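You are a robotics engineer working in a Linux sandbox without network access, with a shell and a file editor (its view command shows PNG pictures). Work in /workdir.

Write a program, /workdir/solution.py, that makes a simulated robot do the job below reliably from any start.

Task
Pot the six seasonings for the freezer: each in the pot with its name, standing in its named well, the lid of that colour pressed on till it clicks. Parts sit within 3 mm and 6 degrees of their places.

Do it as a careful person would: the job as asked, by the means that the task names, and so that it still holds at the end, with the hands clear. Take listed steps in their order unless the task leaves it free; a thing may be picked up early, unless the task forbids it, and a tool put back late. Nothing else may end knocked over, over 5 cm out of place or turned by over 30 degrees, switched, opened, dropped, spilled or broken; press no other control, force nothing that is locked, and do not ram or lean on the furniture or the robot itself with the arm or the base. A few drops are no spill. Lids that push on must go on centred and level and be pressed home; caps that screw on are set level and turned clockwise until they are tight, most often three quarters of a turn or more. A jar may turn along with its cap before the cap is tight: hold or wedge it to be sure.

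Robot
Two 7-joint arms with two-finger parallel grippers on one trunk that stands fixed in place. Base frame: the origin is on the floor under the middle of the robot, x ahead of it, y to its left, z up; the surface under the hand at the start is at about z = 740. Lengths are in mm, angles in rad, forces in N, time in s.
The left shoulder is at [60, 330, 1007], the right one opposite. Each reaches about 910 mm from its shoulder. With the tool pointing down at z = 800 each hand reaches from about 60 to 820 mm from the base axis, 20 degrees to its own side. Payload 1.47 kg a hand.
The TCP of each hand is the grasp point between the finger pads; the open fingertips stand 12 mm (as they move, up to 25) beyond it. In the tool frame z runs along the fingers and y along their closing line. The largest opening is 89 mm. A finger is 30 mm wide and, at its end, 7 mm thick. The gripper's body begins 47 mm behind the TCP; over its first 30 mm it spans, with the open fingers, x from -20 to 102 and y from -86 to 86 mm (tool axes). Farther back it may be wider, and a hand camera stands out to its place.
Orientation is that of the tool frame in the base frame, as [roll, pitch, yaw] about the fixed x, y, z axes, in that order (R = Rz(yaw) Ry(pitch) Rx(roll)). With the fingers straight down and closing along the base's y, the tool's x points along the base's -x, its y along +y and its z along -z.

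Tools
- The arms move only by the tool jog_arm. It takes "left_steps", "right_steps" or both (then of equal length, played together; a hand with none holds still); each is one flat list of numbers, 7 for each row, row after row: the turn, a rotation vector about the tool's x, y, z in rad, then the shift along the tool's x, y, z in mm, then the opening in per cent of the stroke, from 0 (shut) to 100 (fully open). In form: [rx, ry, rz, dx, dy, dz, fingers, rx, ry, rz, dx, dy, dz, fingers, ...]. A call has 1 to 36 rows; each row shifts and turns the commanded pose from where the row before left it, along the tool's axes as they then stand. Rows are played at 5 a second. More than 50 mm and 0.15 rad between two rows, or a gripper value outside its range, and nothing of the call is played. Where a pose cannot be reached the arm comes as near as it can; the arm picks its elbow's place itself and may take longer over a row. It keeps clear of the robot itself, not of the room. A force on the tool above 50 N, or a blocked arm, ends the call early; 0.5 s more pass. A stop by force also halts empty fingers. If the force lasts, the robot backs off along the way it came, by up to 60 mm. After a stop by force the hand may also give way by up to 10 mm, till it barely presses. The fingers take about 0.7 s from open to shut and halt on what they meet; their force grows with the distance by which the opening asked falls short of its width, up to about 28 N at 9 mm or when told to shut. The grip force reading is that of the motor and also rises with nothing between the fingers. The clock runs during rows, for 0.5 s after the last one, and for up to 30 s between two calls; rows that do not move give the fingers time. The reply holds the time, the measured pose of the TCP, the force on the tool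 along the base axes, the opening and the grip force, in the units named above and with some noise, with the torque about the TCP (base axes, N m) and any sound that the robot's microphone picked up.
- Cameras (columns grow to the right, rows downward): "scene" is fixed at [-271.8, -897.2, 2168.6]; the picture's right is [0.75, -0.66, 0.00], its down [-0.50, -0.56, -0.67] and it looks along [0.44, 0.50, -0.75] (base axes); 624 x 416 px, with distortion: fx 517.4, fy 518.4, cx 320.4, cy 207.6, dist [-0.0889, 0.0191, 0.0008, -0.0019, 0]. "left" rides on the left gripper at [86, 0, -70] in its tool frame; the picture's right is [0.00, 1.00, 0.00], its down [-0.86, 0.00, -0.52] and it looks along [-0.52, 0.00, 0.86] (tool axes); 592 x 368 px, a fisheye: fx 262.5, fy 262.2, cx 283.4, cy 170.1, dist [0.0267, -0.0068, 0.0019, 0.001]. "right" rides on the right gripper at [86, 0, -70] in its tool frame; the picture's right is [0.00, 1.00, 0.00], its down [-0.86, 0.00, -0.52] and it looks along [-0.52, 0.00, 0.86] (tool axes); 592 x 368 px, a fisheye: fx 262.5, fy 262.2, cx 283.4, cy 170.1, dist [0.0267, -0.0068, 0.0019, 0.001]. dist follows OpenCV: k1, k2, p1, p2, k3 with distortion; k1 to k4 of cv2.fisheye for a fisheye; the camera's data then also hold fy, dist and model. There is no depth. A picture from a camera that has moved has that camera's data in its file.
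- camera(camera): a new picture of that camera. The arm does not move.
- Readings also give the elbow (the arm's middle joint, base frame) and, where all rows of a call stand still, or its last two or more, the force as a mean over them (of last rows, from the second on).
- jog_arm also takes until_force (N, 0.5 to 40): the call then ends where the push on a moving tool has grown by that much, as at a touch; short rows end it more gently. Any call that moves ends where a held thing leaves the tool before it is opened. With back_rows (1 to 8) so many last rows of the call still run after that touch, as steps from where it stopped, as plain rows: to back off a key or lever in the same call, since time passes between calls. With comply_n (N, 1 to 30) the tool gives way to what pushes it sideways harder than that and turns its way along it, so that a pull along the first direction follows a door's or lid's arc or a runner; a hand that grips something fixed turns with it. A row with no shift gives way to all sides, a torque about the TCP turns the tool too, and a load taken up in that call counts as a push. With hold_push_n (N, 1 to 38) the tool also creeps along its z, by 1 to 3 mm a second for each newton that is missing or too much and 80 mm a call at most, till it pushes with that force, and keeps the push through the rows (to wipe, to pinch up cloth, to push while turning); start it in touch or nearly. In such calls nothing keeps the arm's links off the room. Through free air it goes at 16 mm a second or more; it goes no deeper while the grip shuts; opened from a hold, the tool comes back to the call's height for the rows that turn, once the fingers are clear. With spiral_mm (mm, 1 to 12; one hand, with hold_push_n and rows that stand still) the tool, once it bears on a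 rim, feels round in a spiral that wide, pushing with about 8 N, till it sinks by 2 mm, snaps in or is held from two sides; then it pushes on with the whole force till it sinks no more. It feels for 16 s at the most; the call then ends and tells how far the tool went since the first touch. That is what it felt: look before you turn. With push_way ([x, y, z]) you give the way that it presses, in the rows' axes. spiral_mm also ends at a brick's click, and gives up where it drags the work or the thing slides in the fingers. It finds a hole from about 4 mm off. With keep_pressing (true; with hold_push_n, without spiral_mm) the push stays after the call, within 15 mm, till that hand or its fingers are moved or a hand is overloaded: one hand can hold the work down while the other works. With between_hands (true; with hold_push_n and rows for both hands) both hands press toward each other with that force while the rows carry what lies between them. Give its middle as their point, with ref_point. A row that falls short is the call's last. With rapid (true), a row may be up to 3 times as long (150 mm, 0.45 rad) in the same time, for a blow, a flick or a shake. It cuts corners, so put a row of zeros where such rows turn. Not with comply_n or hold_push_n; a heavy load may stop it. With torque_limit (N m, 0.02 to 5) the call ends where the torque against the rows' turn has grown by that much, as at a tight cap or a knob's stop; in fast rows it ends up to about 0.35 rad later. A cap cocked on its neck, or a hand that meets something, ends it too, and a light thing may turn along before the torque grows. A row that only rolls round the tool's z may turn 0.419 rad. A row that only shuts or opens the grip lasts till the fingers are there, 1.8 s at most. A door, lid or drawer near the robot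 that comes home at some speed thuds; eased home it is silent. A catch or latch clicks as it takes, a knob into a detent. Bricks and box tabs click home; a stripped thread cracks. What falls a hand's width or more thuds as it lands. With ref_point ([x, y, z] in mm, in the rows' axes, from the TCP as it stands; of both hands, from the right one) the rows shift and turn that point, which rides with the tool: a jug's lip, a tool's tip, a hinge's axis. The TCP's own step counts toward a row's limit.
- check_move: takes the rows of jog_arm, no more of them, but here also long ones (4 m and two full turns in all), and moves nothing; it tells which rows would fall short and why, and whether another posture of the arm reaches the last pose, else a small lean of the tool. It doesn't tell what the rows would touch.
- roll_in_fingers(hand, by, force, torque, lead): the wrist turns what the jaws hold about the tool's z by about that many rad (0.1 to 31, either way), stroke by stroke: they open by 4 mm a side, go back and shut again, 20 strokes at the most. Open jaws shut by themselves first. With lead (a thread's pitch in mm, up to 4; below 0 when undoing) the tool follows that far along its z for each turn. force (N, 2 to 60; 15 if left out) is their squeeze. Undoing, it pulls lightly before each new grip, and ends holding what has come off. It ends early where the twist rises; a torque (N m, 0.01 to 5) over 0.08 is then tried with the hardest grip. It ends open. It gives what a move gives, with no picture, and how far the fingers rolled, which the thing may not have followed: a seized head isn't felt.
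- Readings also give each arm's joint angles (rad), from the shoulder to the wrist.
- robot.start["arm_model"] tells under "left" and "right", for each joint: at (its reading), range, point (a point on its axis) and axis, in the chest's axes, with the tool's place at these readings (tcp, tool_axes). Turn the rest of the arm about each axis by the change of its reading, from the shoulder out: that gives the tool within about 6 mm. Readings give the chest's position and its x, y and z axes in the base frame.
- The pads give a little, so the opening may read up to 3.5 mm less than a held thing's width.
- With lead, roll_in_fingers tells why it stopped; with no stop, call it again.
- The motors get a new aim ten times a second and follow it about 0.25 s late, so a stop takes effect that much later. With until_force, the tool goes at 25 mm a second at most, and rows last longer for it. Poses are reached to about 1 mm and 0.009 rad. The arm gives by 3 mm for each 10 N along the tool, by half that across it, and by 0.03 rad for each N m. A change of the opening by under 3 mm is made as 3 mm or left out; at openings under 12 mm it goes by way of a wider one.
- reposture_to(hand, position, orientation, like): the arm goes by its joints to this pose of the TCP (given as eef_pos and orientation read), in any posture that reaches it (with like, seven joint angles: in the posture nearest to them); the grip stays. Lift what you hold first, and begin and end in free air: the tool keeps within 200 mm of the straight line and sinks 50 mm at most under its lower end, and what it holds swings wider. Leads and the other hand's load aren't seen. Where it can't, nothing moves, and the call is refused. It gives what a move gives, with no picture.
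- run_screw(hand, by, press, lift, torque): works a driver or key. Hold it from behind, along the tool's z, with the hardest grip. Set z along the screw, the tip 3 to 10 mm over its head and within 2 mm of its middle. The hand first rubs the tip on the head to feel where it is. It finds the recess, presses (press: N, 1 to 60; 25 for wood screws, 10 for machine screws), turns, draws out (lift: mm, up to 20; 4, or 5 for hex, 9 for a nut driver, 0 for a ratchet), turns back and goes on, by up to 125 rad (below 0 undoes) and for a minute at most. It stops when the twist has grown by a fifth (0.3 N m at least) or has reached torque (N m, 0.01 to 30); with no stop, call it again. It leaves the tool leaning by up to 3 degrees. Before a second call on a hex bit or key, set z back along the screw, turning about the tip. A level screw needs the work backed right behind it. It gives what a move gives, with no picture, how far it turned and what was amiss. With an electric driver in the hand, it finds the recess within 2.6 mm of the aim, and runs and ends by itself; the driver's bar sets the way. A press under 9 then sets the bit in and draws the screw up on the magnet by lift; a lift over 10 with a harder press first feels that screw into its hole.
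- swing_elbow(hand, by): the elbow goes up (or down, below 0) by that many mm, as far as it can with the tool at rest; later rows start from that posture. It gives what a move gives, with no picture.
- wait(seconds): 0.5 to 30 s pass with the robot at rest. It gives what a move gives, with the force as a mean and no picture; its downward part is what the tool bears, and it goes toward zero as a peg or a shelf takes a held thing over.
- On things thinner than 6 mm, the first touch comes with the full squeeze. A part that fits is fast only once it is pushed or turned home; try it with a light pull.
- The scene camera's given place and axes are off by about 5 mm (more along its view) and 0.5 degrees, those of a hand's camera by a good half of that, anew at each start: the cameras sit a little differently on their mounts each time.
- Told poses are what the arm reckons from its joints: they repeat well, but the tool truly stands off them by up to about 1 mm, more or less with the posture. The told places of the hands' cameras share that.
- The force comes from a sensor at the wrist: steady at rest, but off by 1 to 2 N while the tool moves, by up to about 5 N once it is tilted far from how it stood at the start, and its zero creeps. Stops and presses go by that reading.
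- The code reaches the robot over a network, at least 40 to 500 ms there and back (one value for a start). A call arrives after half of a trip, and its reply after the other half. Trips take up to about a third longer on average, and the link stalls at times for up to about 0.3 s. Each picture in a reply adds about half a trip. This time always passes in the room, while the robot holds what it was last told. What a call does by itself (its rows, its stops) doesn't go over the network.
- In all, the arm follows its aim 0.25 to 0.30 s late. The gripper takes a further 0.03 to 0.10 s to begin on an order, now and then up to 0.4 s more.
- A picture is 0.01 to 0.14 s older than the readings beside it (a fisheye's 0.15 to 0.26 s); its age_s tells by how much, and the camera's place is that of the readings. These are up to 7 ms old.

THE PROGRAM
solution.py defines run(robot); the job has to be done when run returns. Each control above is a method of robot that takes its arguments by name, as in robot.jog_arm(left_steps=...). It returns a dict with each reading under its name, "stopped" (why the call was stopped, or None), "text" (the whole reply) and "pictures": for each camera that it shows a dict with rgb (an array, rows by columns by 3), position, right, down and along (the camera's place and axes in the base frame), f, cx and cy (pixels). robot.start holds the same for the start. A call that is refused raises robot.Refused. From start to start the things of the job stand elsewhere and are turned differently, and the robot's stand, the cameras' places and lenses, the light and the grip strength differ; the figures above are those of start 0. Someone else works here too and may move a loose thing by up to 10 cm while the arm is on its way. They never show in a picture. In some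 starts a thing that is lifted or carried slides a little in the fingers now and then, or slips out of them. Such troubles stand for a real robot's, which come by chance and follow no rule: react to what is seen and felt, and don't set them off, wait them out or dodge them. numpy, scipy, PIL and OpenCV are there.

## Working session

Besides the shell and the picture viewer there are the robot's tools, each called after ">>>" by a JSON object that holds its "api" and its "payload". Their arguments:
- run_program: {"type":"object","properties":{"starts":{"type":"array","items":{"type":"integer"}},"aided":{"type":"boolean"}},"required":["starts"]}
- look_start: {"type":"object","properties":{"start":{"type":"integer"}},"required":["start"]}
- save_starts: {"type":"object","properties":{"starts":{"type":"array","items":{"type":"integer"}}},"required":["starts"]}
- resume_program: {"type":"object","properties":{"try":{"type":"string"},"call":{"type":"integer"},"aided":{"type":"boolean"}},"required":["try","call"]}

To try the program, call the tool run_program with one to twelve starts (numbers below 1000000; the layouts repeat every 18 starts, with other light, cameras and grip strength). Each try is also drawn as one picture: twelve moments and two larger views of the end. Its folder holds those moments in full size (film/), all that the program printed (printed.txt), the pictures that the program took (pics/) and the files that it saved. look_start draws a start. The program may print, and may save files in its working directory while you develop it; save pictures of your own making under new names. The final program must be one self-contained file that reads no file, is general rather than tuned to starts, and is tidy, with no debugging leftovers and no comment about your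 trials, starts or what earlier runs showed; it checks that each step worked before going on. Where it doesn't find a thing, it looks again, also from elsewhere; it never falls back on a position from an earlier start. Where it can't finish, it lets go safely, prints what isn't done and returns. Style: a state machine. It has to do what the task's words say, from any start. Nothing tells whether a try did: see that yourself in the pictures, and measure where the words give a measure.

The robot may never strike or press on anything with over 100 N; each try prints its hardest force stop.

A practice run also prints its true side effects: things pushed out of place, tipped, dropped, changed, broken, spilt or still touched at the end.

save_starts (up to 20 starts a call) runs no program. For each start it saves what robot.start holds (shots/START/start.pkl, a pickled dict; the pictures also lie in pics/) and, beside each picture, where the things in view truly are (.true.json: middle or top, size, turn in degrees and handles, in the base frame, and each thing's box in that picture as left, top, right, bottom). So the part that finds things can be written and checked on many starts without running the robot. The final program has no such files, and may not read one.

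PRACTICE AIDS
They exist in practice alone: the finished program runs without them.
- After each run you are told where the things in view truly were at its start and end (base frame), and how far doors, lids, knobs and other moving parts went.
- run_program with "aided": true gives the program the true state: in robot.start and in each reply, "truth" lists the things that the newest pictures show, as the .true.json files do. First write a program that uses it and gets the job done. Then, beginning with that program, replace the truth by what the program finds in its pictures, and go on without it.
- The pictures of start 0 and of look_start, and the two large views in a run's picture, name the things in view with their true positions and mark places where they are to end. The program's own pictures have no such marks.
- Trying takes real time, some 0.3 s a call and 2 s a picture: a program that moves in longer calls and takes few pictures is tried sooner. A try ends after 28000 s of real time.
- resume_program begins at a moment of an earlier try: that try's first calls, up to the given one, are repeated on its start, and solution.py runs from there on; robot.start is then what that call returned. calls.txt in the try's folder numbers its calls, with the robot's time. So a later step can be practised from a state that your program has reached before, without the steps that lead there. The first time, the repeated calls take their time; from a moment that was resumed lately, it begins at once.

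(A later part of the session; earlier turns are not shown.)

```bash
        return ring_points(grown, self.centre[None], self.axis[None], 20).reshape(-1, 3).astype(float)

    def in_tool(self, pose):
        return replace(self, centre=(self.centre - pose.pos) @ pose.rot, axis=self.axis @ pose.rot)

    def in_base(self, pose):
        return replace(self, centre=pose.pos + pose.rot @ self.centre, axis=pose.rot @ self.axis)


def recognise(guess, views, **how):
    """The thing that fits near a guess; pots and lids take the name of their colour."""
    centre, axis, fit = guess.shape.fit(views, guess.centre, guess.axis, **how)
    misfits = guess.shape.misfit(views, centre, axis)
    index = guess.index if guess.kind == 'food' else int(misfits.argmin())
    return Thing(guess.kind, index, centre, axis, fit - 0.025 * misfits.min())


def busy_spots(views, spots):
    """The spots over which the pictures show enough edges for something to lie there."""
    total = sum(sample(view.busy, view.project(spots + 20 * UP)) * view.shows(spots + 20 * UP)[:, None] for view in views)
    return spots[total[:, 0] > 0.25 * (total[:, 1] + 0.2)]


def detect(kind, index, views, spots, tries, any_way):
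    """Things of a kind that the pictures show at any of the spots."""
    shape, found = shape_of(kind, index), []
    centres, axes, scores = shape.guesses(views, spots, SPOT_STEP, shape.usual + shape.fallen * any_way)
    for _ in range(40 + tries):
        if len(found) == tries or not len(scores) or scores[0] < 0.2:
            break
        done = length(centres - centres[0]) < 12
        if shape.misfit(views, centres[0], axes[0]).min() < 12:
            found.append(recognise(Thing(kind, index, centres[0], axes[0]), views))
            done |= length(centres - found[-1].centre) < (30 if found[-1].quality > 0.5 else 9)
        centres, axes, scores = centres[~done], axes[~done], scores[~done]
    return found


def clashes(first, second):
    return length(first.centre - second.centre) < 13 * sum(1 if thing.kind == 'food' else 1.6 for thing in (first, second))
E
python - <<'E'
s=open('/workdir/dev/v1.py').read()
s=s.replace('''CONTRASTS = np.array([[0.35, 0.35, 0.35], [1.4, 0, -1.4], [0.8, -1.6, 0.8]], np.float32)
''','''CONTRASTS = np.array([[0.35, 0.35, 0.35], [1.4, 0, -1.4], [0.8, -1.6, 0.8]], np.float32)
SPOT_STEP = 6

# The gripper: its axes when it points down, its stroke, and its body and wrist as boxes.
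DOWNWARD = np.diag([-1.0, 1.0, -1.0])
STROKE = 88.7
BODY_BOXES = np.array([((-20, -86, -77), (102, 86, -47)), ((-50, -65, -280), (125, 65, -77))], float)

# Handling: heights of the TCP, the gap for a close look, and the tool's pitch against a held thing.
CARRY, HIGH, STAND_OFF = 890.0, 940.0, 75.0
PITCHES = {'pot': (0, 12, 25, 38, 50, 62, 75, 87), 'food': (0, 12, 24, 36), 'lid': (0, 8, 16, 24, 33)}
DIRECT_PITCH = {'pot': np.radians(42), 'lid': np.radians(11)}
MOST_LEAN = np.radians(50)
MOST_SETBACKS = 7
''')
open('/workdir/dev/v1.py','w').write(s)
E
cat > dev/v3.py <<'E'


# ---------------------------------------------------------------- the scene

class Scene:
    """Where the rack, board, card and loose things are, and which parts are in their places."""

    def __init__(self, rack, board, card):
        self.rack, self.board, self.card = rack, board, card
        self.loose, self.placed = {}, set()

    def goal(self, kind, index):
        return Thing(kind, index, well_places(self.rack)[index] + UP * (SEATS[kind] - PLATE), UP)

    def things(self, but=None):
        return [thing for thing in [*self.loose.values(), *(self.goal(*key) for key in self.placed)] if thing.key != but]

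    def ground(self, points, margin):
        """The height of the table, board or rack under points, with their edges moved out by a margin."""
        on_board = (np.abs(self.board.to_own(points)[..., :2]) < BOARD_HALF + margin).all(axis=-1)
        on_rack = (np.abs(self.rack.to_own(points)[..., :2] - RACK_MIDDLE) < RACK_HALF + margin).all(axis=-1)
        return np.select([on_rack, on_board], [PLATE, BOARD], TABLE)

    def card_points(self, step, margin):
        """Points of the card's face, as rows from the bottom up."""
        if not self.card:
            return np.zeros((0, 0, 3))
        face = grid(np.array([CARD_HEIGHT / 2, 0, 0]), CARD_HEIGHT / 2, CARD_HALF + margin, step)
        return self.card.to_base(face @ turn([0, CARD_LEAN - np.pi / 2, 0]).T + [-5, 0, TABLE])

    def obstacles(self, but):
        wells = ring_points(WELL_RINGS[:1], well_places(self.rack), np.tile(UP, (len(NAMES), 1)), 20)
        parts = [thing.hull() for thing in self.things(but)] + [wells, self.card_points(15, 8)]
        return np.concatenate([part.reshape(-1, 3) for part in parts])

    def gaps(self, poses, width, but=None):
        """How near the gripper comes to anything that stands on the ground, at each pose."""
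        points = self.obstacles(but)
        points = points[length(points[:, None] - poses.pos).min(axis=1) < 260]
        local = ((points - poses.pos[:, None]) @ poses.rot).astype(np.float32)
        gaps = np.full(len(local), 99.0)
        for low, high in np.concatenate([finger_boxes(width), BODY_BOXES]).astype(np.float32):
            beyond = np.maximum(low - local, local - high)
            gaps = np.minimum(gaps, (length(np.maximum(beyond, 0)) + np.minimum(beyond.max(axis=-1), 0)).min(axis=1, initial=99))
        return gaps

    def headroom(self, poses, *widths):
        """How far the gripper's lowest part stays over the ground, at each pose."""
        points = poses.to_base(corners(np.concatenate([*map(finger_boxes, widths), BODY_BOXES])).reshape(-1, 3))
        return (points[..., 2] - self.ground(points, 3)).min(axis=-1)

    def free_spots(self, but):
        """Places on the board with room to set something down, and that room."""
        spots = self.board.to_base(grid(UP * BOARD, *(BOARD_HALF - 45), 30)).reshape(-1, 3)
        spots = spots[self.ground(spots, 45) == BOARD]
        return spots, length((spots[:, None] - self.obstacles(but))[..., :2]).min(axis=1)

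    def spots(self, near=None, within=np.inf):
        """Places beside the rack and before the card where a thing may lie."""
        spots = self.board.to_base(grid(UP * BOARD, *(BOARD_HALF + 90), SPOT_STEP)).reshape(-1, 3)
        keep = self.ground(spots, 0) < PLATE
        if self.card:
            own = self.card.to_own(spots)
            keep &= (own[:, 0] < -8) | (np.abs(own[:, 1]) > CARD_HALF + 30)
        return spots[keep if near is None else keep & (length((spots - near)[:, :2]) < within)]

    def fixtures(self):
        """The rack and the card as clouds of points, in pieces that are nearly straight in a picture."""
        rack = [self.rack.to_base(grid(np.array([*RACK_MIDDLE, height]), *RACK_HALF, 15)) for height in (BOARD, PLATE)]
        card = self.card_points(47, 25)[:5]
        return [np.array(rack)] + [card[:, column:column + 2] for column in range(card.shape[1] - 1)]

    def identify(self, views, spots, wanted):
        """Note where the pictures show wanted things at the spots, clear of the known ones.

        What is plainly seen is taken first and covered up, so that its edges can't pass for more.
        """
        spots = busy_spots(views, spots)
        for least, any_way in ((0.5, False), (0.3, True)):
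            for kind, index in [('lid', 0), ('pot', 0)] + [('food', index) for index in (0, 3, 4, 5, 1, 2)]:
                missing = [key for key in wanted if key not in self.loose and key[0] == kind and (kind != 'food' or key[1] == index)]
                if not missing:
                    continue
                for other in self.loose.values():
                    spots = spots[length((spots - other.centre)[:, :2]) > (14 if other.kind == 'food' else 30)]
                opaque = [other.hull(1.5) for other in self.things() if other.kind != 'pot' or kind == 'pot']
                covered = [view.without([*self.fixtures(), *opaque]) for view in views]
                found = [self.weighed(thing, views) for thing in detect(kind, index, covered, spots, 2 + 2 * len(missing), any_way)]
                for thing in sorted(found, key=lambda thing: -thing.quality):
                    if thing.quality > least and thing.key in missing and thing.key not in self.loose:
                        if not any(clashes(thing, other) for other in self.things()):
                            self.loose[thing.key] = thing

    def weighed(self, thing, views):
        """The thing with its nearest views, and with less credit if it would be sunk in the ground."""
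        sunk = self.ground(thing.centre, -30) - (thing.centre[2] - thing.shape.depth(thing.axis))
        views = sorted((view for view in views if view.shows(thing.centre)), key=lambda view: length(view.pos - thing.centre))
        return replace(thing, quality=thing.quality - 0.04 * max(sunk - 4, 0), views=tuple(views[:4]))


# ---------------------------------------------------------------- grasps and set-downs

@dataclass
class Plan:
    """A pose for a hand to take or leave a thing at; final where that is the thing's own place."""
    cost: float
    hand: 'Hand'
    pose: Pose
    final: bool = False


def cheapest(plans):
    return min(plans, key=lambda plan: plan.cost)


def width_of(thing):
    return {'pot': 55.0, 'lid': 20.0, 'food': 2 * FOOD_RADII[thing.index][0]}[thing.kind]


def pitches_of(kind):
    return np.radians(sorted({sign * pitch for pitch in PITCHES[kind] for sign in (1, -1)}))


def grip_on(thing, pitch):
    """The thing in the tool frame as it is best held: a pot under its rim, a lid by its knob."""
    axis, tips = np.array([np.sin(pitch), 0, -np.cos(pitch)]), UP * finger_reach(width_of(thing))
    centres = {'pot': -5 * UP - 25 * axis, 'lid': tips - (2.5 + 15 * abs(axis[0])) * axis, 'food': tips - 7 * UP}
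    return replace(thing, centre=centres[thing.kind], axis=axis)


def poses_for(held, centre, axis):
    """The tool's poses, all round, that put a held thing at a place with its axis along another."""
    rots = swing(UP, axis) @ turn(np.radians(np.arange(0, 360, 15))[:, None] * UP) @ DOWNWARD @ swing(held.axis, -UP)
    return Pose(centre - rots @ held.centre, rots)


def best_of(scene, hand, poses, width, key, extra=0.0, final=False):
    """The plan with the pose that strains the arm least and leaves most room round the gripper."""
    costs = hand.strain(poses) + extra
    if np.isfinite(costs).any():
        gaps = np.minimum(scene.gaps(poses, width, key), scene.headroom(poses, width) + 10)
        costs = costs + np.square(np.maximum(12 - gaps, 0) / 3)
    return Plan(costs.min(), hand, poses.one(costs.argmin()), final)


def plan_placing(scene, hand, held, goal):
    """The pose that puts a held thing in its place; for a seasoning, just over its pot's rim."""
    width = width_of(held) + 14
    if held.kind != 'food':
        too_steep = angle_between(held.axis, -UP) > DIRECT_PITCH[held.kind]
        return best_of(scene, hand, poses_for(held, goal.centre, UP), width, held.key, np.inf if too_steep else 0, True)
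    plans = []
    for pitch in pitches_of('food'):
        poses = poses_for(replace(held, axis=grip_on(held, pitch).axis), goal.centre, UP)
        tips = poses.to_base(corners(finger_boxes(width_of(held) - 8)).reshape(-1, 3))[..., 2].min(axis=1)
        plans.append(best_of(scene, hand, poses.shifted(UP * (RIM + 3 - tips[:, None])), width, ('pot', held.index), 0, True))
    return cheapest(plans)


def plan_resting(scene, hands, hand, held):
    """The pose that stands a held thing on the board, where a hand can take it on from."""
    spots, room = scene.free_spots(held.key)
    pitch = np.arctan2(held.axis[0], -held.axis[2])
    spare = max(abs(pitch) - MOST_LEAN, 0)
    leaning = replace(held, axis=grip_on(held, pitch - np.sign(pitch) * spare).axis) if spare else held
    rise = UP * held.shape.depth([0, 0, np.cos(spare)])
    goal = scene.goal(*held.key).centre
    onward = np.min([other.stretch(spots + 40 * UP) + other.stretch(goal + 25 * UP) for other in hands], axis=0)
    costs = np.minimum(onward, 30) + np.square(np.maximum(70 - room, 0) / 10) + length(spots - goal) / 200
    costs += np.square(spare / 0.2) + (np.inf if spare > 0.55 else 0)
    likeliest = np.argsort(costs + np.minimum(hand.stretch(spots + 40 * UP), 30))[:4]
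    return cheapest(best_of(scene, hand, poses_for(leaning, spots[number] + rise, UP), width_of(held) + 14, held.key, costs[number] + 10)
                    for number in likeliest)


def plan_set_down(scene, hands, hand, held):
    """Straight to the thing's place if that goes well, else by way of the board."""
    direct = plan_placing(scene, hand, held, scene.goal(*held.key))
    if direct.cost < 12 or held.kind == 'food' and np.isfinite(direct.cost):
        return direct
    return cheapest([direct, plan_resting(scene, hands, hand, held)])


def plan_grasp(scene, hands, thing):
    """The hand and pose to take a thing with, given what it will take to set it down."""
    plans, opening = [], width_of(thing) + 19
    for pitch in pitches_of(thing.kind):
        held = grip_on(thing, pitch)
        poses = poses_for(held, thing.centre, thing.axis)
        short = np.maximum(2.5 - scene.headroom(poses, opening, width_of(thing) - 6), 0)
        poses = poses.backed(short / np.maximum(-poses.way[:, 2], 0.5))
        extra = np.square(short / 2.5) + np.square(pitch / (0.15 if thing.kind == 'lid' else 0.7))
        plans += [(best_of(scene, hand, poses, opening, thing.key, extra), held) for hand in hands]
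    best = Plan(np.inf, hands[0], hands[0].aim)
    for plan, held in sorted(plans, key=lambda pair: pair[0].cost):
        if plan.cost < best.cost:
            onward = plan_set_down(scene, hands, plan.hand, held)
            best = cheapest([best, replace(plan, cost=plan.cost + onward.cost, final=onward.final)])
    return best
E
cat > dev/v4.py <<'E'


# ---------------------------------------------------------------- the arms

class Hindered(Exception):
    """A step did not go as planned."""


class Hand:
    """One arm with its gripper and camera. Twist is the tool's turn against the arm's heading."""

    def __init__(self, robot, name):
        self.robot, self.name, self.side = robot, name, 1 if name == 'left' else -1
        self.shoulder = np.array([60.0, 330.0 * self.side, 1007.0])
        self.reading, self.opening, self.mount = robot.start, STROKE, np.zeros(6)
        self.aim = self.measured
        self.clicked = False
        self.shunned = []

    @property
    def measured(self):
        angles = self.reading[self.name + '_orientation']
        return Pose(np.array(self.reading[self.name + '_eef_pos'], float), Rotation.from_euler('xyz', angles).as_matrix())

    @property
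    def width(self):
        return float(self.reading[self.name + '_width'])

    @property
    def rest(self):
        return self.pose(np.array([370.0, 480.0 * self.side, 1000.0]), 0.7)

    def heading(self, pos):
        return np.arctan2(pos[..., 1] - self.shoulder[1], pos[..., 0] - self.shoulder[0])

    def twist(self, pose):
        level = swing(pose.way, -UP) @ pose.rot
        yaw = np.arctan2(-level[..., 1, 0], -level[..., 0, 0])
        return (self.side * (yaw - self.heading(pose.pos)) + 0.1) % (2 * np.pi) - 0.1

    def pose(self, pos, twist, way=-UP):
        return Pose(pos, swing(-UP, way) @ turn(UP * (self.heading(pos) + self.side * twist)) @ DOWNWARD)

    def stretch(self, pos, way=-UP):
        """The cost of having the wrist far from or near the shoulder; infinite out of reach."""
        outward = (pos - self.shoulder) * [1, 1, 0]
        wrist = pos - 247 * way - 76 * unit(outward - way * (outward * way).sum(axis=-1, keepdims=True)) - self.shoulder
        near, far = length(wrist), length(wrist + UP * np.maximum(CARRY - pos[..., 2:], 0))
        costs = np.square(np.maximum(far - 570, 0) / 25) + np.square(np.maximum(260 - near, 0) / 40)
        return np.where((far < 626) & (near > 180), costs, np.inf)

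    def strain(self, poses):
        """The cost of poses to this arm: stretch, lean, turn of the wrist, and nearness to failed ones."""
        twist, lean = self.twist(poses), angle_between(poses.way, -UP)
        costs = self.stretch(poses.pos, poses.way) + np.square(lean / 0.4) + 0.25 * np.abs(twist - self.twist(self.aim))
        costs += 2 * np.maximum(np.abs(twist - 3.1) - 2.3, 0)
        for failed in self.shunned:
            alike = np.einsum('...ij,ij', poses.rot, failed.rot) > 2.7
            costs += 15 * (alike & (length(poses.pos - failed.pos) < 40))
        return np.where((np.abs(twist - 3.1) < 2.7) & (lean < MOST_LEAN + 0.1), costs, np.inf)

    def trace(self, goals, step=45.0, bend=0.145, start=None):
        """The poses of a way through goals, at most a step and a bend apart, with a pause at each goal."""
        poses = [start or self.aim]
        for goal in goals:
            ends = [np.array([*pose.pos, self.twist(pose), *pose.way]) for pose in (poses[-1], goal)]
            count = max(length(goal.pos - poses[-1].pos) / step, 1)
            while True:
                leg = [self.pose(row[:3], row[3], unit(row[4:])) for row in np.linspace(*ends, int(np.ceil(count)) + 1)]
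                most = max(Rotation.from_matrix(a.rot.T @ b.rot).magnitude() for a, b in zip(leg, leg[1:]))
                if most <= bend:
                    break
                count = max(np.ceil(count) + 1, np.ceil(count) * most / bend)
            poses += [*leg[1:], goal]
        return poses[1:]

    def rows(self, poses):
        rows = [[*Rotation.from_matrix(a.rot.T @ b.rot).as_rotvec(), *((b.pos - a.pos) @ a.rot), 100 * self.opening / STROKE]
                for a, b in zip([self.aim, *poses], poses)]
        return {self.name + '_steps': np.ravel(rows).tolist()}

    def play(self, poses, **how):
        """Jog through poses. Tells whether the arm was stopped on the way."""
        for start in range(0, len(poses), 36):
            self.reading = self.robot.jog_arm(**self.rows(poses[start:start + 36]), **how)
            self.aim = poses[start:start + 36][-1]
            self.clicked |= any(line.startswith('heard') and ('snap' in line or 'click' in line) for line in self.reading['text'].splitlines())
            log('   jog', self.name, len(poses), how, self.aim.pos, 'err', self.measured.pos - self.aim.pos, 'F', self.reading[self.name + '_contact_force'], 'w', self.width, 't', self.reading['t'], extra(self.reading))  #DEV
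            turned = Rotation.from_matrix(self.aim.rot.T @ self.measured.rot).magnitude() > 0.015
            if turned or how or self.reading['stopped'] or length(self.aim.pos - self.measured.pos) > 1.0:
                self.aim = Pose(self.measured.pos, self.measured.rot if turned else self.aim.rot)
            if self.reading['stopped']:
                return True
        return False

    def reaches(self, goals):
        poses = self.trace(goals, 90.0, 0.4)
        log('   check', self.name, self.reading[self.name + '_joint angles'], self.robot.check_move(**self.rows(poses))['text'][:300]) if 'every row' not in self.robot.check_move(**self.rows(poses))['text'] else None  #DEV
        return 'every row' in self.robot.check_move(**self.rows(poses))['text']

    def move(self, *goals):
        """Go through free air, and end at the last goal."""
        for attempt in range(2):
            if self.play(self.trace(goals[-1:] if attempt else goals)):
                raise Hindered('the arm was stopped')
            miss = length(self.measured.pos - goals[-1].pos)
            if miss < 2.5:
                return
            if miss > 40:
                break
        raise Hindered('the arm fell short')

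    def feel(self, goal, gently=8.0):
        """Go straight toward a goal till the tool touches something. Tells whether it did."""
        share = max(1 - gently / length(goal.pos - self.aim.pos), 0)
        near = Pose(self.aim.pos + share * (goal.pos - self.aim.pos), goal.rot)
        return self.play(self.trace([near], 15.0)[:-1] + self.trace([goal], 2.5, start=near), until_force=5)

    def press(self, force):
        self.play([self.aim] * 4, hold_push_n=force, push_way=(-UP @ self.aim.rot).tolist())

    def grip(self, opening):
        self.opening = min(opening, STROKE)
        self.play([self.aim] * 2)

    def reposture(self, goal):
        """Go by the joints into the plain posture, elbow up, that reaches a pose."""
        like = [-self.side * self.heading(goal.pos), 0.3, 0, 1.7, 0, 1.2, self.twist(goal) - np.pi]
        self.reading = self.robot.reposture_to(hand=self.name, position=goal.pos.tolist(), like=np.array(like).tolist(),
                                               orientation=Rotation.from_matrix(goal.rot).as_euler('xyz').tolist())
        self.aim = goal
        log('   reposture', self.name, goal.pos, 'err', self.measured.pos - goal.pos, self.reading[self.name + '_joint angles'], extra(self.reading))  #DEV
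        if self.reading['stopped'] or length(self.measured.pos - goal.pos) > 5:
            self.aim = self.measured
            raise Hindered('the arm did not change its posture')

    def picture(self):
        reply = self.robot.camera(camera=self.name)
        note_truth(reply)  #DEV
        return reply['pictures'][self.name]

    def look(self):
        return View(self.picture(), self.mount, self.width)

    def viewpoint(self, pos, yaw):
        """A pose with the fingers down, as near to a place and a turn as the arm comfortably goes."""
        outward = (pos - self.shoulder) * [1, 1, 0]
        far = np.sqrt(615 ** 2 - (pos[2] + 247 - self.shoulder[2]) ** 2) + 76
        pos = pos + outward * (np.clip(length(outward), 270, far) / length(outward) - 1)
        return self.pose(pos, np.clip(yaw - self.side * self.heading(pos), 0.4, 5.7))
E
cat > dev/v5.py <<'E'


# ---------------------------------------------------------------- the job

RACK_VIEWS = [(-20, 0, 900, 0), (0, 20, 880, 1.57), (20, 0, 900, 3.0)]
BOARD_VIEWS = [(-25, 170, 920, 1.57), (95, 380, 920, 1.57), (-135, 420, 920, 0.3),
               (-135, 230, 920, 0), (95, 330, 920, 0), (135, 90, 920, 0)]
LEVEL_PLAY = np.diag([1.0, 1.0, 0, 0, 0, 0])[:2]


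class Job:
    """The state machine: each state does one step, checks it, and returns the next state."""

    def __init__(self, robot):
        self.robot = robot
        self.hands = [Hand(robot, 'left'), Hand(robot, 'right')]
        self.hand = self.hands[0]
        self.rack = self.scene = self.key = self.held = self.plan = self.last_seen = None
        self.setbacks = Counter()

    def run(self):
        state = self.prepare
        while state:
            log(state.__name__, self.key and name_of(*self.key))  #DEV
            try:
                state = state()
            except (Hindered, self.robot.Refused) as trouble:
                self.setbacks[self.key] += 1
                print(f'{name_of(*self.key) if self.key else "looking round"}: {trouble}')
                log('!!', trouble)  #DEV
                state = self.recover if sum(self.setbacks.values()) < 8 * MOST_SETBACKS else self.finish

    # ---- ways of getting about

    def use(self, hand):
        """Make a hand the working one, with the other out of its way."""
        if hand is not self.hand:
            self.travel(self.hand.rest)
            self.hand = hand

    def route(self, goal):
        """Goals for the lowest way to a pose that passes clear over everything."""
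        hand = self.hand
        if length(goal.pos - hand.aim.pos) < 25 and abs(hand.twist(goal) - hand.twist(hand.aim)) < 0.3:
            return [goal]
        for height in CARRY + np.arange(0, 121, 30):
            goals = [hand.aim.at_least(height), goal.at_least(height)]
            if not self.scene or self.scene.gaps(stacked(hand.trace(goals[1:], start=goals[0])), hand.width).min() > 12:
                break
        return goals[int(hand.aim.pos[2] >= height):] + [goal] * int(goal.pos[2] < height)

    def travel(self, goal, then=None):
        """Take the working hand to a pose, in a posture from which it can go on to another."""
        hand, goals, onward = self.hand, self.route(goal), [then] if then else []
        if not hand.reaches(goals + onward):
            hand.shunned.append(then or goal)
            hand.move(hand.aim.at_least(HIGH - 30))
            hand.reposture(goal.at_least(HIGH - 30))
            goals = [goal]
            if not hand.reaches(goals + onward):
                raise Hindered('out of reach')
            hand.shunned.pop()
        hand.move(*goals)

    def pictures(self, centre, places, shift=0):
        """Pictures from places (ahead, outward, height, turn) round a centre; the shift varies them."""
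        hand, pictures = self.hand, []
        for ahead, outward, height, yaw in places:
            pos = np.array([centre[0] + ahead, centre[1] + hand.side * outward, height]) + 25 * circle(3)[shift % 3] * (shift > 0)
            try:
                self.travel(hand.viewpoint(pos, yaw + 0.5 * (shift % 3)))
                pictures.append(hand.picture())
            except (Hindered, self.robot.Refused):
                hand.move(hand.aim.at_least(HIGH))
        return pictures

    def views(self, centre, places, shift=0):
        return [View(picture, self.hand.mount, self.hand.width) for picture in self.pictures(centre, places, shift)]

    def views_round(self, centre):
        """Views of a place from three sides, by the hand that is nearest to it."""
        self.use(min(self.hands, key=lambda hand: length(hand.shoulder - centre) - 120 * (hand is self.hand)))
        self.hand.grip(STROKE)
        own = self.scene.board.to_own(centre)
        centre = self.scene.board.to_base(np.array([min(own[0], BOARD_HALF[0] - 30), *own[1:]]))
        return self.views(centre, [(-45, 0, 930, 0.3), (10, -35, 920, 1.9), (30, 25, 930, 3.7)], self.setbacks[self.key])

    def follow_rack(self, views):
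        """Fit the rack anew. Tells whether it is still about where it was."""
        rack, _, fit = fit_rack(self.scene.rack, views, self.scene.placed, MOUNT_SPREAD / 100)
        log('   rack', np.array([rack.x, rack.y, np.degrees(rack.yaw)]), round(fit, 2))  #DEV
        if fit > 0.3:
            self.scene.rack = rack
        return fit > 0.3

    # ---- states: finding things

    def prepare(self):
        """Clear both arms off the board and find the rack."""
        views = [View(self.robot.start['pictures'][hand.name], hand.mount, hand.width) for hand in self.hands]
        for hand in self.hands:
            hand.reposture(hand.rest)
        if self.setbacks[None]:
            views = self.views([470, 0], [(-60, 120, 980, 0), (0, 0, 980, 1.5), (-60, -120, 980, 0)], self.setbacks[None])
        self.rack = search_rack(views, (480, 0), 260, 320)
        if not self.rack:
            raise Hindered('the rack is not in sight')
        return self.survey

    def survey(self):
        """Calibrate each camera on the rack, then find the board, the card and all the parts."""
        views, centre = [], [self.rack.x, self.rack.y]
        for hand in self.hands:
            self.use(hand)
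            pictures = self.pictures(centre, RACK_VIEWS + BOARD_VIEWS, self.setbacks[None])
            plain = (View(picture, np.zeros(6), hand.width) for picture in pictures)
            plain = [view for view in plain if view.shows(well_places(self.rack), 330).sum() >= 3]
            self.rack, hand.mount, fit = fit_rack(self.rack, plain, (), MOUNT_SPREAD)
            log('   mount', hand.mount * [1, 1, 1, 1e3, 1e3, 1e3], fit, self.rack)  #DEV
            if fit < 0.5:
                raise Hindered('the rack does not fit the pictures')
            views += [View(picture, hand.mount, hand.width) for picture in pictures]
        board = find_board(views, self.rack)
        self.scene = Scene(right_way_round(self.rack, views), board, find_card(views, board))
        self.scene.identify(views, self.scene.spots(), PARTS)
        log('   scene', self.scene.rack, board, self.scene.card); [log('   ', show(thing)) for thing in self.scene.loose.values()]  #DEV
        return self.choose

    def search_near(self):
        """Look for the part round the place where it was last seen or held."""
        self.scene.loose.pop(self.key, None)
        views = self.views_round(self.last_seen)
        self.scene.identify(views, self.scene.spots(self.last_seen, 200), [self.key])
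        log('   found', self.key in self.scene.loose and show(self.scene.loose[self.key]))  #DEV
        return self.approach if self.key in self.scene.loose else self.search_all

    def search_all(self):
        """Look over the whole board afresh for all the parts that are not yet in their places."""
        scene, views = self.scene, []
        for hand in sorted(self.hands, key=lambda hand: hand is not self.hand):
            self.use(hand)
            hand.grip(STROKE)
            views += self.views([scene.rack.x, scene.rack.y], RACK_VIEWS[::2] + BOARD_VIEWS, self.setbacks[self.key] + 1)
        before, scene.loose = scene.loose, {}
        scene.identify(views, scene.spots(), [key for key in PARTS if key not in scene.placed])
        [log('   ', show(thing)) for thing in self.scene.loose.values()]  #DEV
        scene.loose.update({key: thing for key, thing in before.items() if key not in scene.loose
                            and not any(clashes(thing, other) for other in scene.things())})
        if self.key not in scene.loose:
            self.setbacks[self.key] += 1
            self.last_seen = None
            raise Hindered('not found')
        return self.choose

    # ---- states: picking up

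    def choose(self):
        """Pots first, then seasonings, then lids; of those that are due, the easiest."""
        scene, self.last_seen = self.scene, None
        for number, kind in enumerate(KINDS):
            due = [(kind, index) for index in range(len(NAMES)) if (kind, index) not in scene.placed
                   and all((earlier, index) in scene.placed for earlier in KINDS[:number])
                   and self.setbacks[kind, index] < MOST_SETBACKS]
            if due:
                self.key = min(due, key=lambda key: plan_grasp(scene, self.hands, scene.loose[key]).cost if key in scene.loose else -1)
                return self.approach if self.key in scene.loose else self.search_all
        self.key = None
        return self.inspect

    def stand_off(self):
        """Plan the grasp, and bring that hand's open fingers to a little way before it."""
        thing = self.scene.loose[self.key]
        self.plan = plan_grasp(self.scene, self.hands, thing)
        log('   plan', self.plan.hand.name, round(self.plan.cost, 1), self.plan.final, self.plan.pose.pos, self.plan.pose.way, round(self.plan.hand.twist(self.plan.pose), 2))  #DEV
        if not np.isfinite(self.plan.cost):
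            raise Hindered('no hand can reach it')
        self.use(self.plan.hand)
        self.hand.opening = width_of(thing) + 19
        self.travel(self.plan.pose.backed(STAND_OFF), self.plan.pose)

    def approach(self):
        """Go up to the part and see from close by whether it is still there."""
        thing = self.scene.loose[self.key]
        self.last_seen = thing.centre
        self.stand_off()
        view = self.hand.look()
        centre, axis, fit = thing.shape.fit([view], thing.centre, thing.axis)
        seen = recognise(thing, [view, view, *thing.views])
        log('   alone', show(replace(thing, centre=centre, axis=axis, quality=fit)), 'joint', show(seen))  #DEV
        if fit < 0.25 or length((centre - seen.centre)[:2]) > 6 or seen.key != thing.key:
            raise Hindered('it is no longer where it was seen')
        self.scene.loose[self.key] = replace(seen, views=thing.views)
        return self.grasp

    def grasp(self):
        """Reach in, shut the fingers, and check by their width that they hold the part."""
        self.stand_off()
        hand, thing, pose = self.hand, self.scene.loose[self.key], self.plan.pose
        if hand.feel(pose):
            if length(hand.aim.pos - pose.pos) > 5:
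                hand.shunned.append(pose)
                raise Hindered('the fingers met something')
            hand.move(hand.aim.backed(2.0))
        hand.grip(0)
        if not -(13 if thing.kind == 'food' else 5) < hand.width - width_of(thing) < (8 if thing.kind == 'food' else 4):
            hand.grip(max(width_of(thing) + 19, hand.width + 10))
            raise Hindered('the fingers did not shut on it')
        held = self.scene.loose.pop(self.key).in_tool(hand.measured)
        self.held = replace(held, centre=held.centre * [1, 0, 1], axis=unit(held.axis * [1, 0, 1]))
        return self.carry

    # ---- states: putting down

    def check_hold(self):
        if self.hand.width < 0.45 * width_of(self.held):
            raise Hindered('it slipped out of the fingers')

    def carry(self):
        """Lift the part and bring it over its place, or over a free spot of the board."""
        self.plan = plan_set_down(self.scene, self.hands, self.hand, self.held)
        if self.setbacks[self.key] >= MOST_SETBACKS:
            self.plan = plan_resting(self.scene, self.hands, self.hand, self.held)
        log('   plan', round(self.plan.cost, 1), self.plan.final, self.plan.pose.pos, self.plan.pose.way, round(self.hand.twist(self.plan.pose), 2))  #DEV
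        if not np.isfinite(self.plan.cost):
            raise Hindered('there is no place to set it down')
        self.travel(self.plan.pose.at_least(CARRY), self.plan.pose)
        self.check_hold()
        return self.align

    def align(self):
        """See how the part now sits in the fingers and where its place is, and line the two up."""
        hand, scene, plan = self.hand, self.scene, self.plan
        view = hand.look()
        guess, (x, y, z) = self.held.in_base(view.tool), view.tool.rot.T
        play = [[*(2.5 * x), 0, 0, 0], [*(0.4 * y), 0, 0, 0], [*(2.5 * z), 0, 0, 0]]
        play += [[0, 0, 0, *(0.08 * np.cross(y, guess.axis))]] * (guess.kind != 'food')
        seen = recognise(guess, [view], play=play, blurs=(5,) * 4 + (2.5,) * 5 + guess.shape.blurs, count=40)
        log('   held', self.held.centre, self.held.axis, '->', seen.in_tool(view.tool).centre, seen.in_tool(view.tool).axis, show(seen))  #DEV
        if seen.quality > 0.15:
            self.held = replace(seen, index=guess.index).in_tool(view.tool)
        if plan.final:
            view = view.without([self.held.in_base(view.tool).hull(2)])
            if not self.follow_rack([view]):
                raise Hindered('the rack is not where it was')
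            goal = scene.goal(*self.key)
            if guess.kind == 'lid':
                pot = scene.goal('pot', guess.index)
                goal.centre += POT.fit([view], pot.centre, UP, 0.5 * LEVEL_PLAY, count=40)[0] - pot.centre
                log('   pot off', goal.centre - scene.goal(*self.key).centre, show(replace(pot, centre=goal.centre - 27 * UP)))  #DEV
            rot = plan.pose.rot if guess.kind == 'food' else swing(plan.pose.rot @ self.held.axis, UP) @ plan.pose.rot
            pos = goal.centre - rot @ self.held.centre
            plan.pose = Pose(np.array([*pos[:2], plan.pose.pos[2]]) if guess.kind == 'food' else pos, rot)
        else:
            self.plan = plan_resting(scene, self.hands, hand, self.held)
        self.travel(self.plan.pose.at_least(CARRY - 5), self.plan.pose)
        return self.lower

    def lower(self):
        """Lower the part till it bears on its seat, and check by the height that it is the seat."""
        hand, pose, kind = self.hand, self.plan.pose, self.held.kind
        hand.clicked = False
        hanging = kind == 'food' and self.plan.final
        touched = hand.feel(pose.shifted(-UP * (0 if hanging else 7)), 5 if hanging else 16)
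        self.check_hold()
        high = hand.aim.pos[2] - pose.pos[2]
        log('   touched', touched, 'high', round(high, 1))  #DEV
        if touched and self.plan.final and high > 4.5:
            raise Hindered('it came down on an edge')
        return self.press if kind == 'lid' and self.plan.final else self.release

    def press(self):
        """Press the lid straight down till it clicks."""
        for force in (28, 33, 38):
            self.hand.press(force)
            if self.hand.clicked:
                return self.release
        raise Hindered('the lid did not click')

    def release(self):
        """Open the fingers and lift them clear."""
        hand, thing = self.hand, self.held.in_base(self.hand.measured)
        hand.grip(hand.width + 15)
        self.held, self.last_seen = None, thing.centre
        hand.move(hand.aim.at_least(CARRY))
        if self.plan.final:
            return self.verify
        self.setbacks[self.key] += 1
        return self.search_near if self.setbacks[self.key] < MOST_SETBACKS else self.choose

    def verify(self):
        """See that the part is in its place."""
        goal = self.scene.goal(*self.key)
        if goal.kind == 'food':
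            self.hand.opening = STROKE
            self.hand.move(self.hand.aim.shifted(-30 * self.hand.aim.rot[:, 0] * [1, 1, 0]))
        seen = recognise(goal, [self.hand.look()])
        log('   verify', show(seen), seen.centre - goal.centre)  #DEV
        self.scene.placed.add(self.key)
        return self.choose

    # ---- states: mending and ending

    def recover(self):
        """Lift the hand clear, then go on from whatever is still known."""
        hand = self.hand
        if self.held and hand.width < 0.45 * width_of(self.held):
            self.last_seen, self.held = self.held.in_base(hand.measured).centre, None
        if hand.aim.pos[2] < CARRY - 10:
            hand.move(hand.aim.at_least(CARRY))
        if self.held:
            return self.carry if self.setbacks[self.key] < MOST_SETBACKS + 3 else self.finish
        if not self.scene:
            return self.prepare if self.setbacks[None] < 4 else self.finish
        return self.search_near if self.last_seen is not None and self.setbacks[self.key] < MOST_SETBACKS else self.choose

    def inspect(self):
        """A last look at the rack: whatever is not as it should be is done again."""
        return self.finish

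    def finish(self):
        """Let go of anything held where it is supported, clear the hands, and report."""
        for hand in sorted(self.hands, key=lambda hand: hand is not self.hand):
            self.hand = hand
            try:
                if self.held:
                    hand.feel(hand.aim.shifted(UP * (TABLE - hand.aim.pos[2])))
                    hand.grip(hand.width + 15)
                    self.held = None
                self.travel(hand.rest)
            except (Hindered, self.robot.Refused) as trouble:
                print(f'the {hand.name} hand could not go to rest: {trouble}')
        left = [name_of(*key) for key in PARTS if not self.scene or key not in self.scene.placed]
        print('Not in place: ' + ', '.join(left) if left else 'All six seasonings are potted, in their wells, with their lids on.')


def run(robot):
    Job(robot).run()
E
cat > dev/devlog.py <<'E'


# dev
import time
np.set_printoptions(precision=2, suppress=True, linewidth=250)
TRUTH = {}
TN = {'food': ['bonnet chilli', 'garlic head', 'ginger piece', 'lime', 'shallot', 'turmeric piece'], 'pot': [n + ' pot' for n in NAMES], 'lid': [n + ' lid' for n in 'red white yellow green purple orange'.split()]}
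NPIC = [0]
def log(*a):
    with open('log.txt', 'a') as f: f.write(' '.join(map(str, a)) + '\n')
def extra(r):
    return [l[:160] for l in r['text'].split('\n') if not l.startswith(('left', 'right', 'chest', 't:'))]
def note_truth(r):
    for t in r.get('truth', []): TRUTH[t['name']] = t
    NPIC[0] += 1; log('   PIC', NPIC[0], 'cpu', round(time.process_time()))
def show(t):
    s = f'{name_of(*t.key)} {t.centre.round(1)} tilt {np.degrees(angle_between(t.axis, UP)):.0f} q {t.quality:.2f}'
    T = TRUTH.get(TN[t.kind][t.index])
    if T: s += f" <err {(t.centre + (t.axis * 6 if t.kind == 'lid' else 0) - T['centre']).round(1)} tilt {T['tilt']}>"
    return s
E
cat > build.sh <<'E'
#!/bin/bash
# build.sh dev|final
cd /workdir
if [ "$1" = final ]; then cat dev/v[0-9].py | grep -v '#DEV' > solution.py; else cat dev/v[0-9].py dev/devlog.py > solution.py; fi
python -c "import ast;ast.parse(open('solution.py').read())" && wc -l solution.py
E
chmod +x build.sh; ./build.sh dev
cat > tmp/t_all.py <<'E'
from lib import *
res={}
for s in range(int(sys.argv[1]),18,2):
    vs,T=views(s,('rack','survey')); t0=time.time(); rack=right_way_round(Flat(*cal[s,'left'][0]),vs)
    board=find_board(vs,rack); card=find_card(vs,board); t2=time.time()
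    sc=Scene(rack,board,card); sc.identify(vs,sc.spots(),PARTS); got=sc.loose; t5=time.time()
    line=f'{s} {t5-t2:.0f}s'
    for k in('pot','lid','food'):
        for i in range(6):
            t=got.get((k,i)); e=err(t,T) if t else None
            line+=' MISS' if not t else f' {t.quality:.2f}'+(f'(!{length(e[0]):.0f})' if e and length(e[0])>4.5 else '')
        line+=' |'
    print(line,flush=True); res[s]=dict(rack=vars(rack),board=vars(board),card=card and vars(card),got={k:vars(replace(t,views=())) for k,t in got.items()})
pickle.dump(res,open(f'found{sys.argv[1]}.pkl','wb'))
E
sed -i 's/t.axis\*7/t.axis*6/' tmp/lib.py; echo "def log(*a): pass" >> tmp/lib.py
cd tmp; time bash both.sh t_all.py
```

```text
1286 solution.py
0 22s 0.58 0.49 0.60 0.68 0.71 0.63 | 0.82 0.79 0.72 0.77(!6) 0.66 0.76 | 0.68 0.55 0.57 0.65 0.57(!6) 0.67 |
2 14s 0.59 0.51 0.62 0.71 0.73 0.62 | 0.80 0.93 0.69 0.90 0.73 0.82 | 0.68 0.66 0.58 0.66 0.61 0.42 |
4 16s 0.63 0.61 0.55 0.72 0.54 0.64 | 0.81 0.84 0.90 0.79 0.75 0.83 | 0.69 0.69 0.50 0.68 0.62 0.69 |
6 22s 0.62 0.52 0.61 0.49 0.65 0.55 | 0.69 0.90 0.83 0.73(!5) 0.84 0.80 | 0.68 0.65 0.52 0.66 0.58(!5) 0.44 |
8 14s 0.64 0.51 0.53 0.67 0.57 0.58 | 0.80 0.75 0.81 0.81 0.66 0.73 | 0.68 0.67 0.54 0.66 0.62 0.51 |
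10 14s 0.62 0.55 0.57 0.64 0.64 0.58 | 0.58 0.74 0.63 0.73 0.67 0.73 | 0.67 0.60 0.59 0.67 0.63(!5) 0.65 |
12 12s 0.71 0.63 0.66 0.62 0.73 0.70 | 0.79 0.76 0.78 0.79 0.78 0.76 | 0.68 0.68 0.60 0.65 0.65 0.67 |
14 14s 0.61 0.55 0.61 0.68 0.72 0.65 | 0.88 0.82 0.79 0.79 0.79 0.78 | 0.69 0.55(!5) 0.58 0.66 0.59(!5) 0.68 |
16 21s 0.66 0.45 0.61 0.67 0.68 0.66 | 0.86 0.85 0.77 0.85 0.84 0.71 | 0.67 0.63 0.65 0.65 0.64 0.67 |
1 16s 0.62 0.59 0.55 0.66 0.63 0.67 | 0.84 0.72 0.75 0.68 0.68 0.74 | 0.69 0.62(!6) 0.45 0.67 0.64 0.66 |
3 14s 0.61 0.56 0.54 0.66 0.57 0.63 | 0.63 0.82 0.84 0.73 0.77 0.68 | 0.66 0.67 0.53 0.67 0.64 0.61 |
5 16s 0.63 0.54 0.59 0.65 0.65 0.57 | 0.90 0.97 0.84 0.89 0.84 0.81 | 0.69 0.66 0.60 0.68 0.66 0.42 |
7 22s 0.71 0.63 0.66 0.34 0.67 0.68 | 0.81 0.83 0.78 0.71 0.85 0.73 | 0.68 0.54 0.65 0.67 0.64 0.61 |
9 22s 0.63 0.40 0.59 0.66 0.67 0.63 | 0.84 0.87 0.70 0.82 0.78 0.75 | 0.68 0.64 0.59 0.68 0.67 0.68 |
11 17s 0.60 0.51 0.58 0.64 0.56 0.59 | 0.80 0.75 0.61 0.75 0.86 0.61 | 0.67 0.53 0.58 0.58 0.52(!5) 0.68 |
13 24s 0.53 0.47 0.54 0.59 0.51 0.63 | 0.79 0.90 0.81 0.76 0.64 0.78 | 0.69 0.55 0.53 0.66 0.58(!5) 0.56 |
15 21s 0.67 0.61 0.67 0.57 0.46 0.69 | 0.81 0.80 0.77 0.87 0.78 0.78 | 0.69 0.63 0.58 0.68 0.63 0.68 |
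17 19s 0.62 0.49 0.58 0.64 0.63 0.54 | 0.89 0.81 0.77 0.77 0.81 0.81 | 0.68 0.69 0.55 0.69 0.60(!5) 0.56 |
real	3m28.300s
user	6m29.210s
sys	0m4.402s
```

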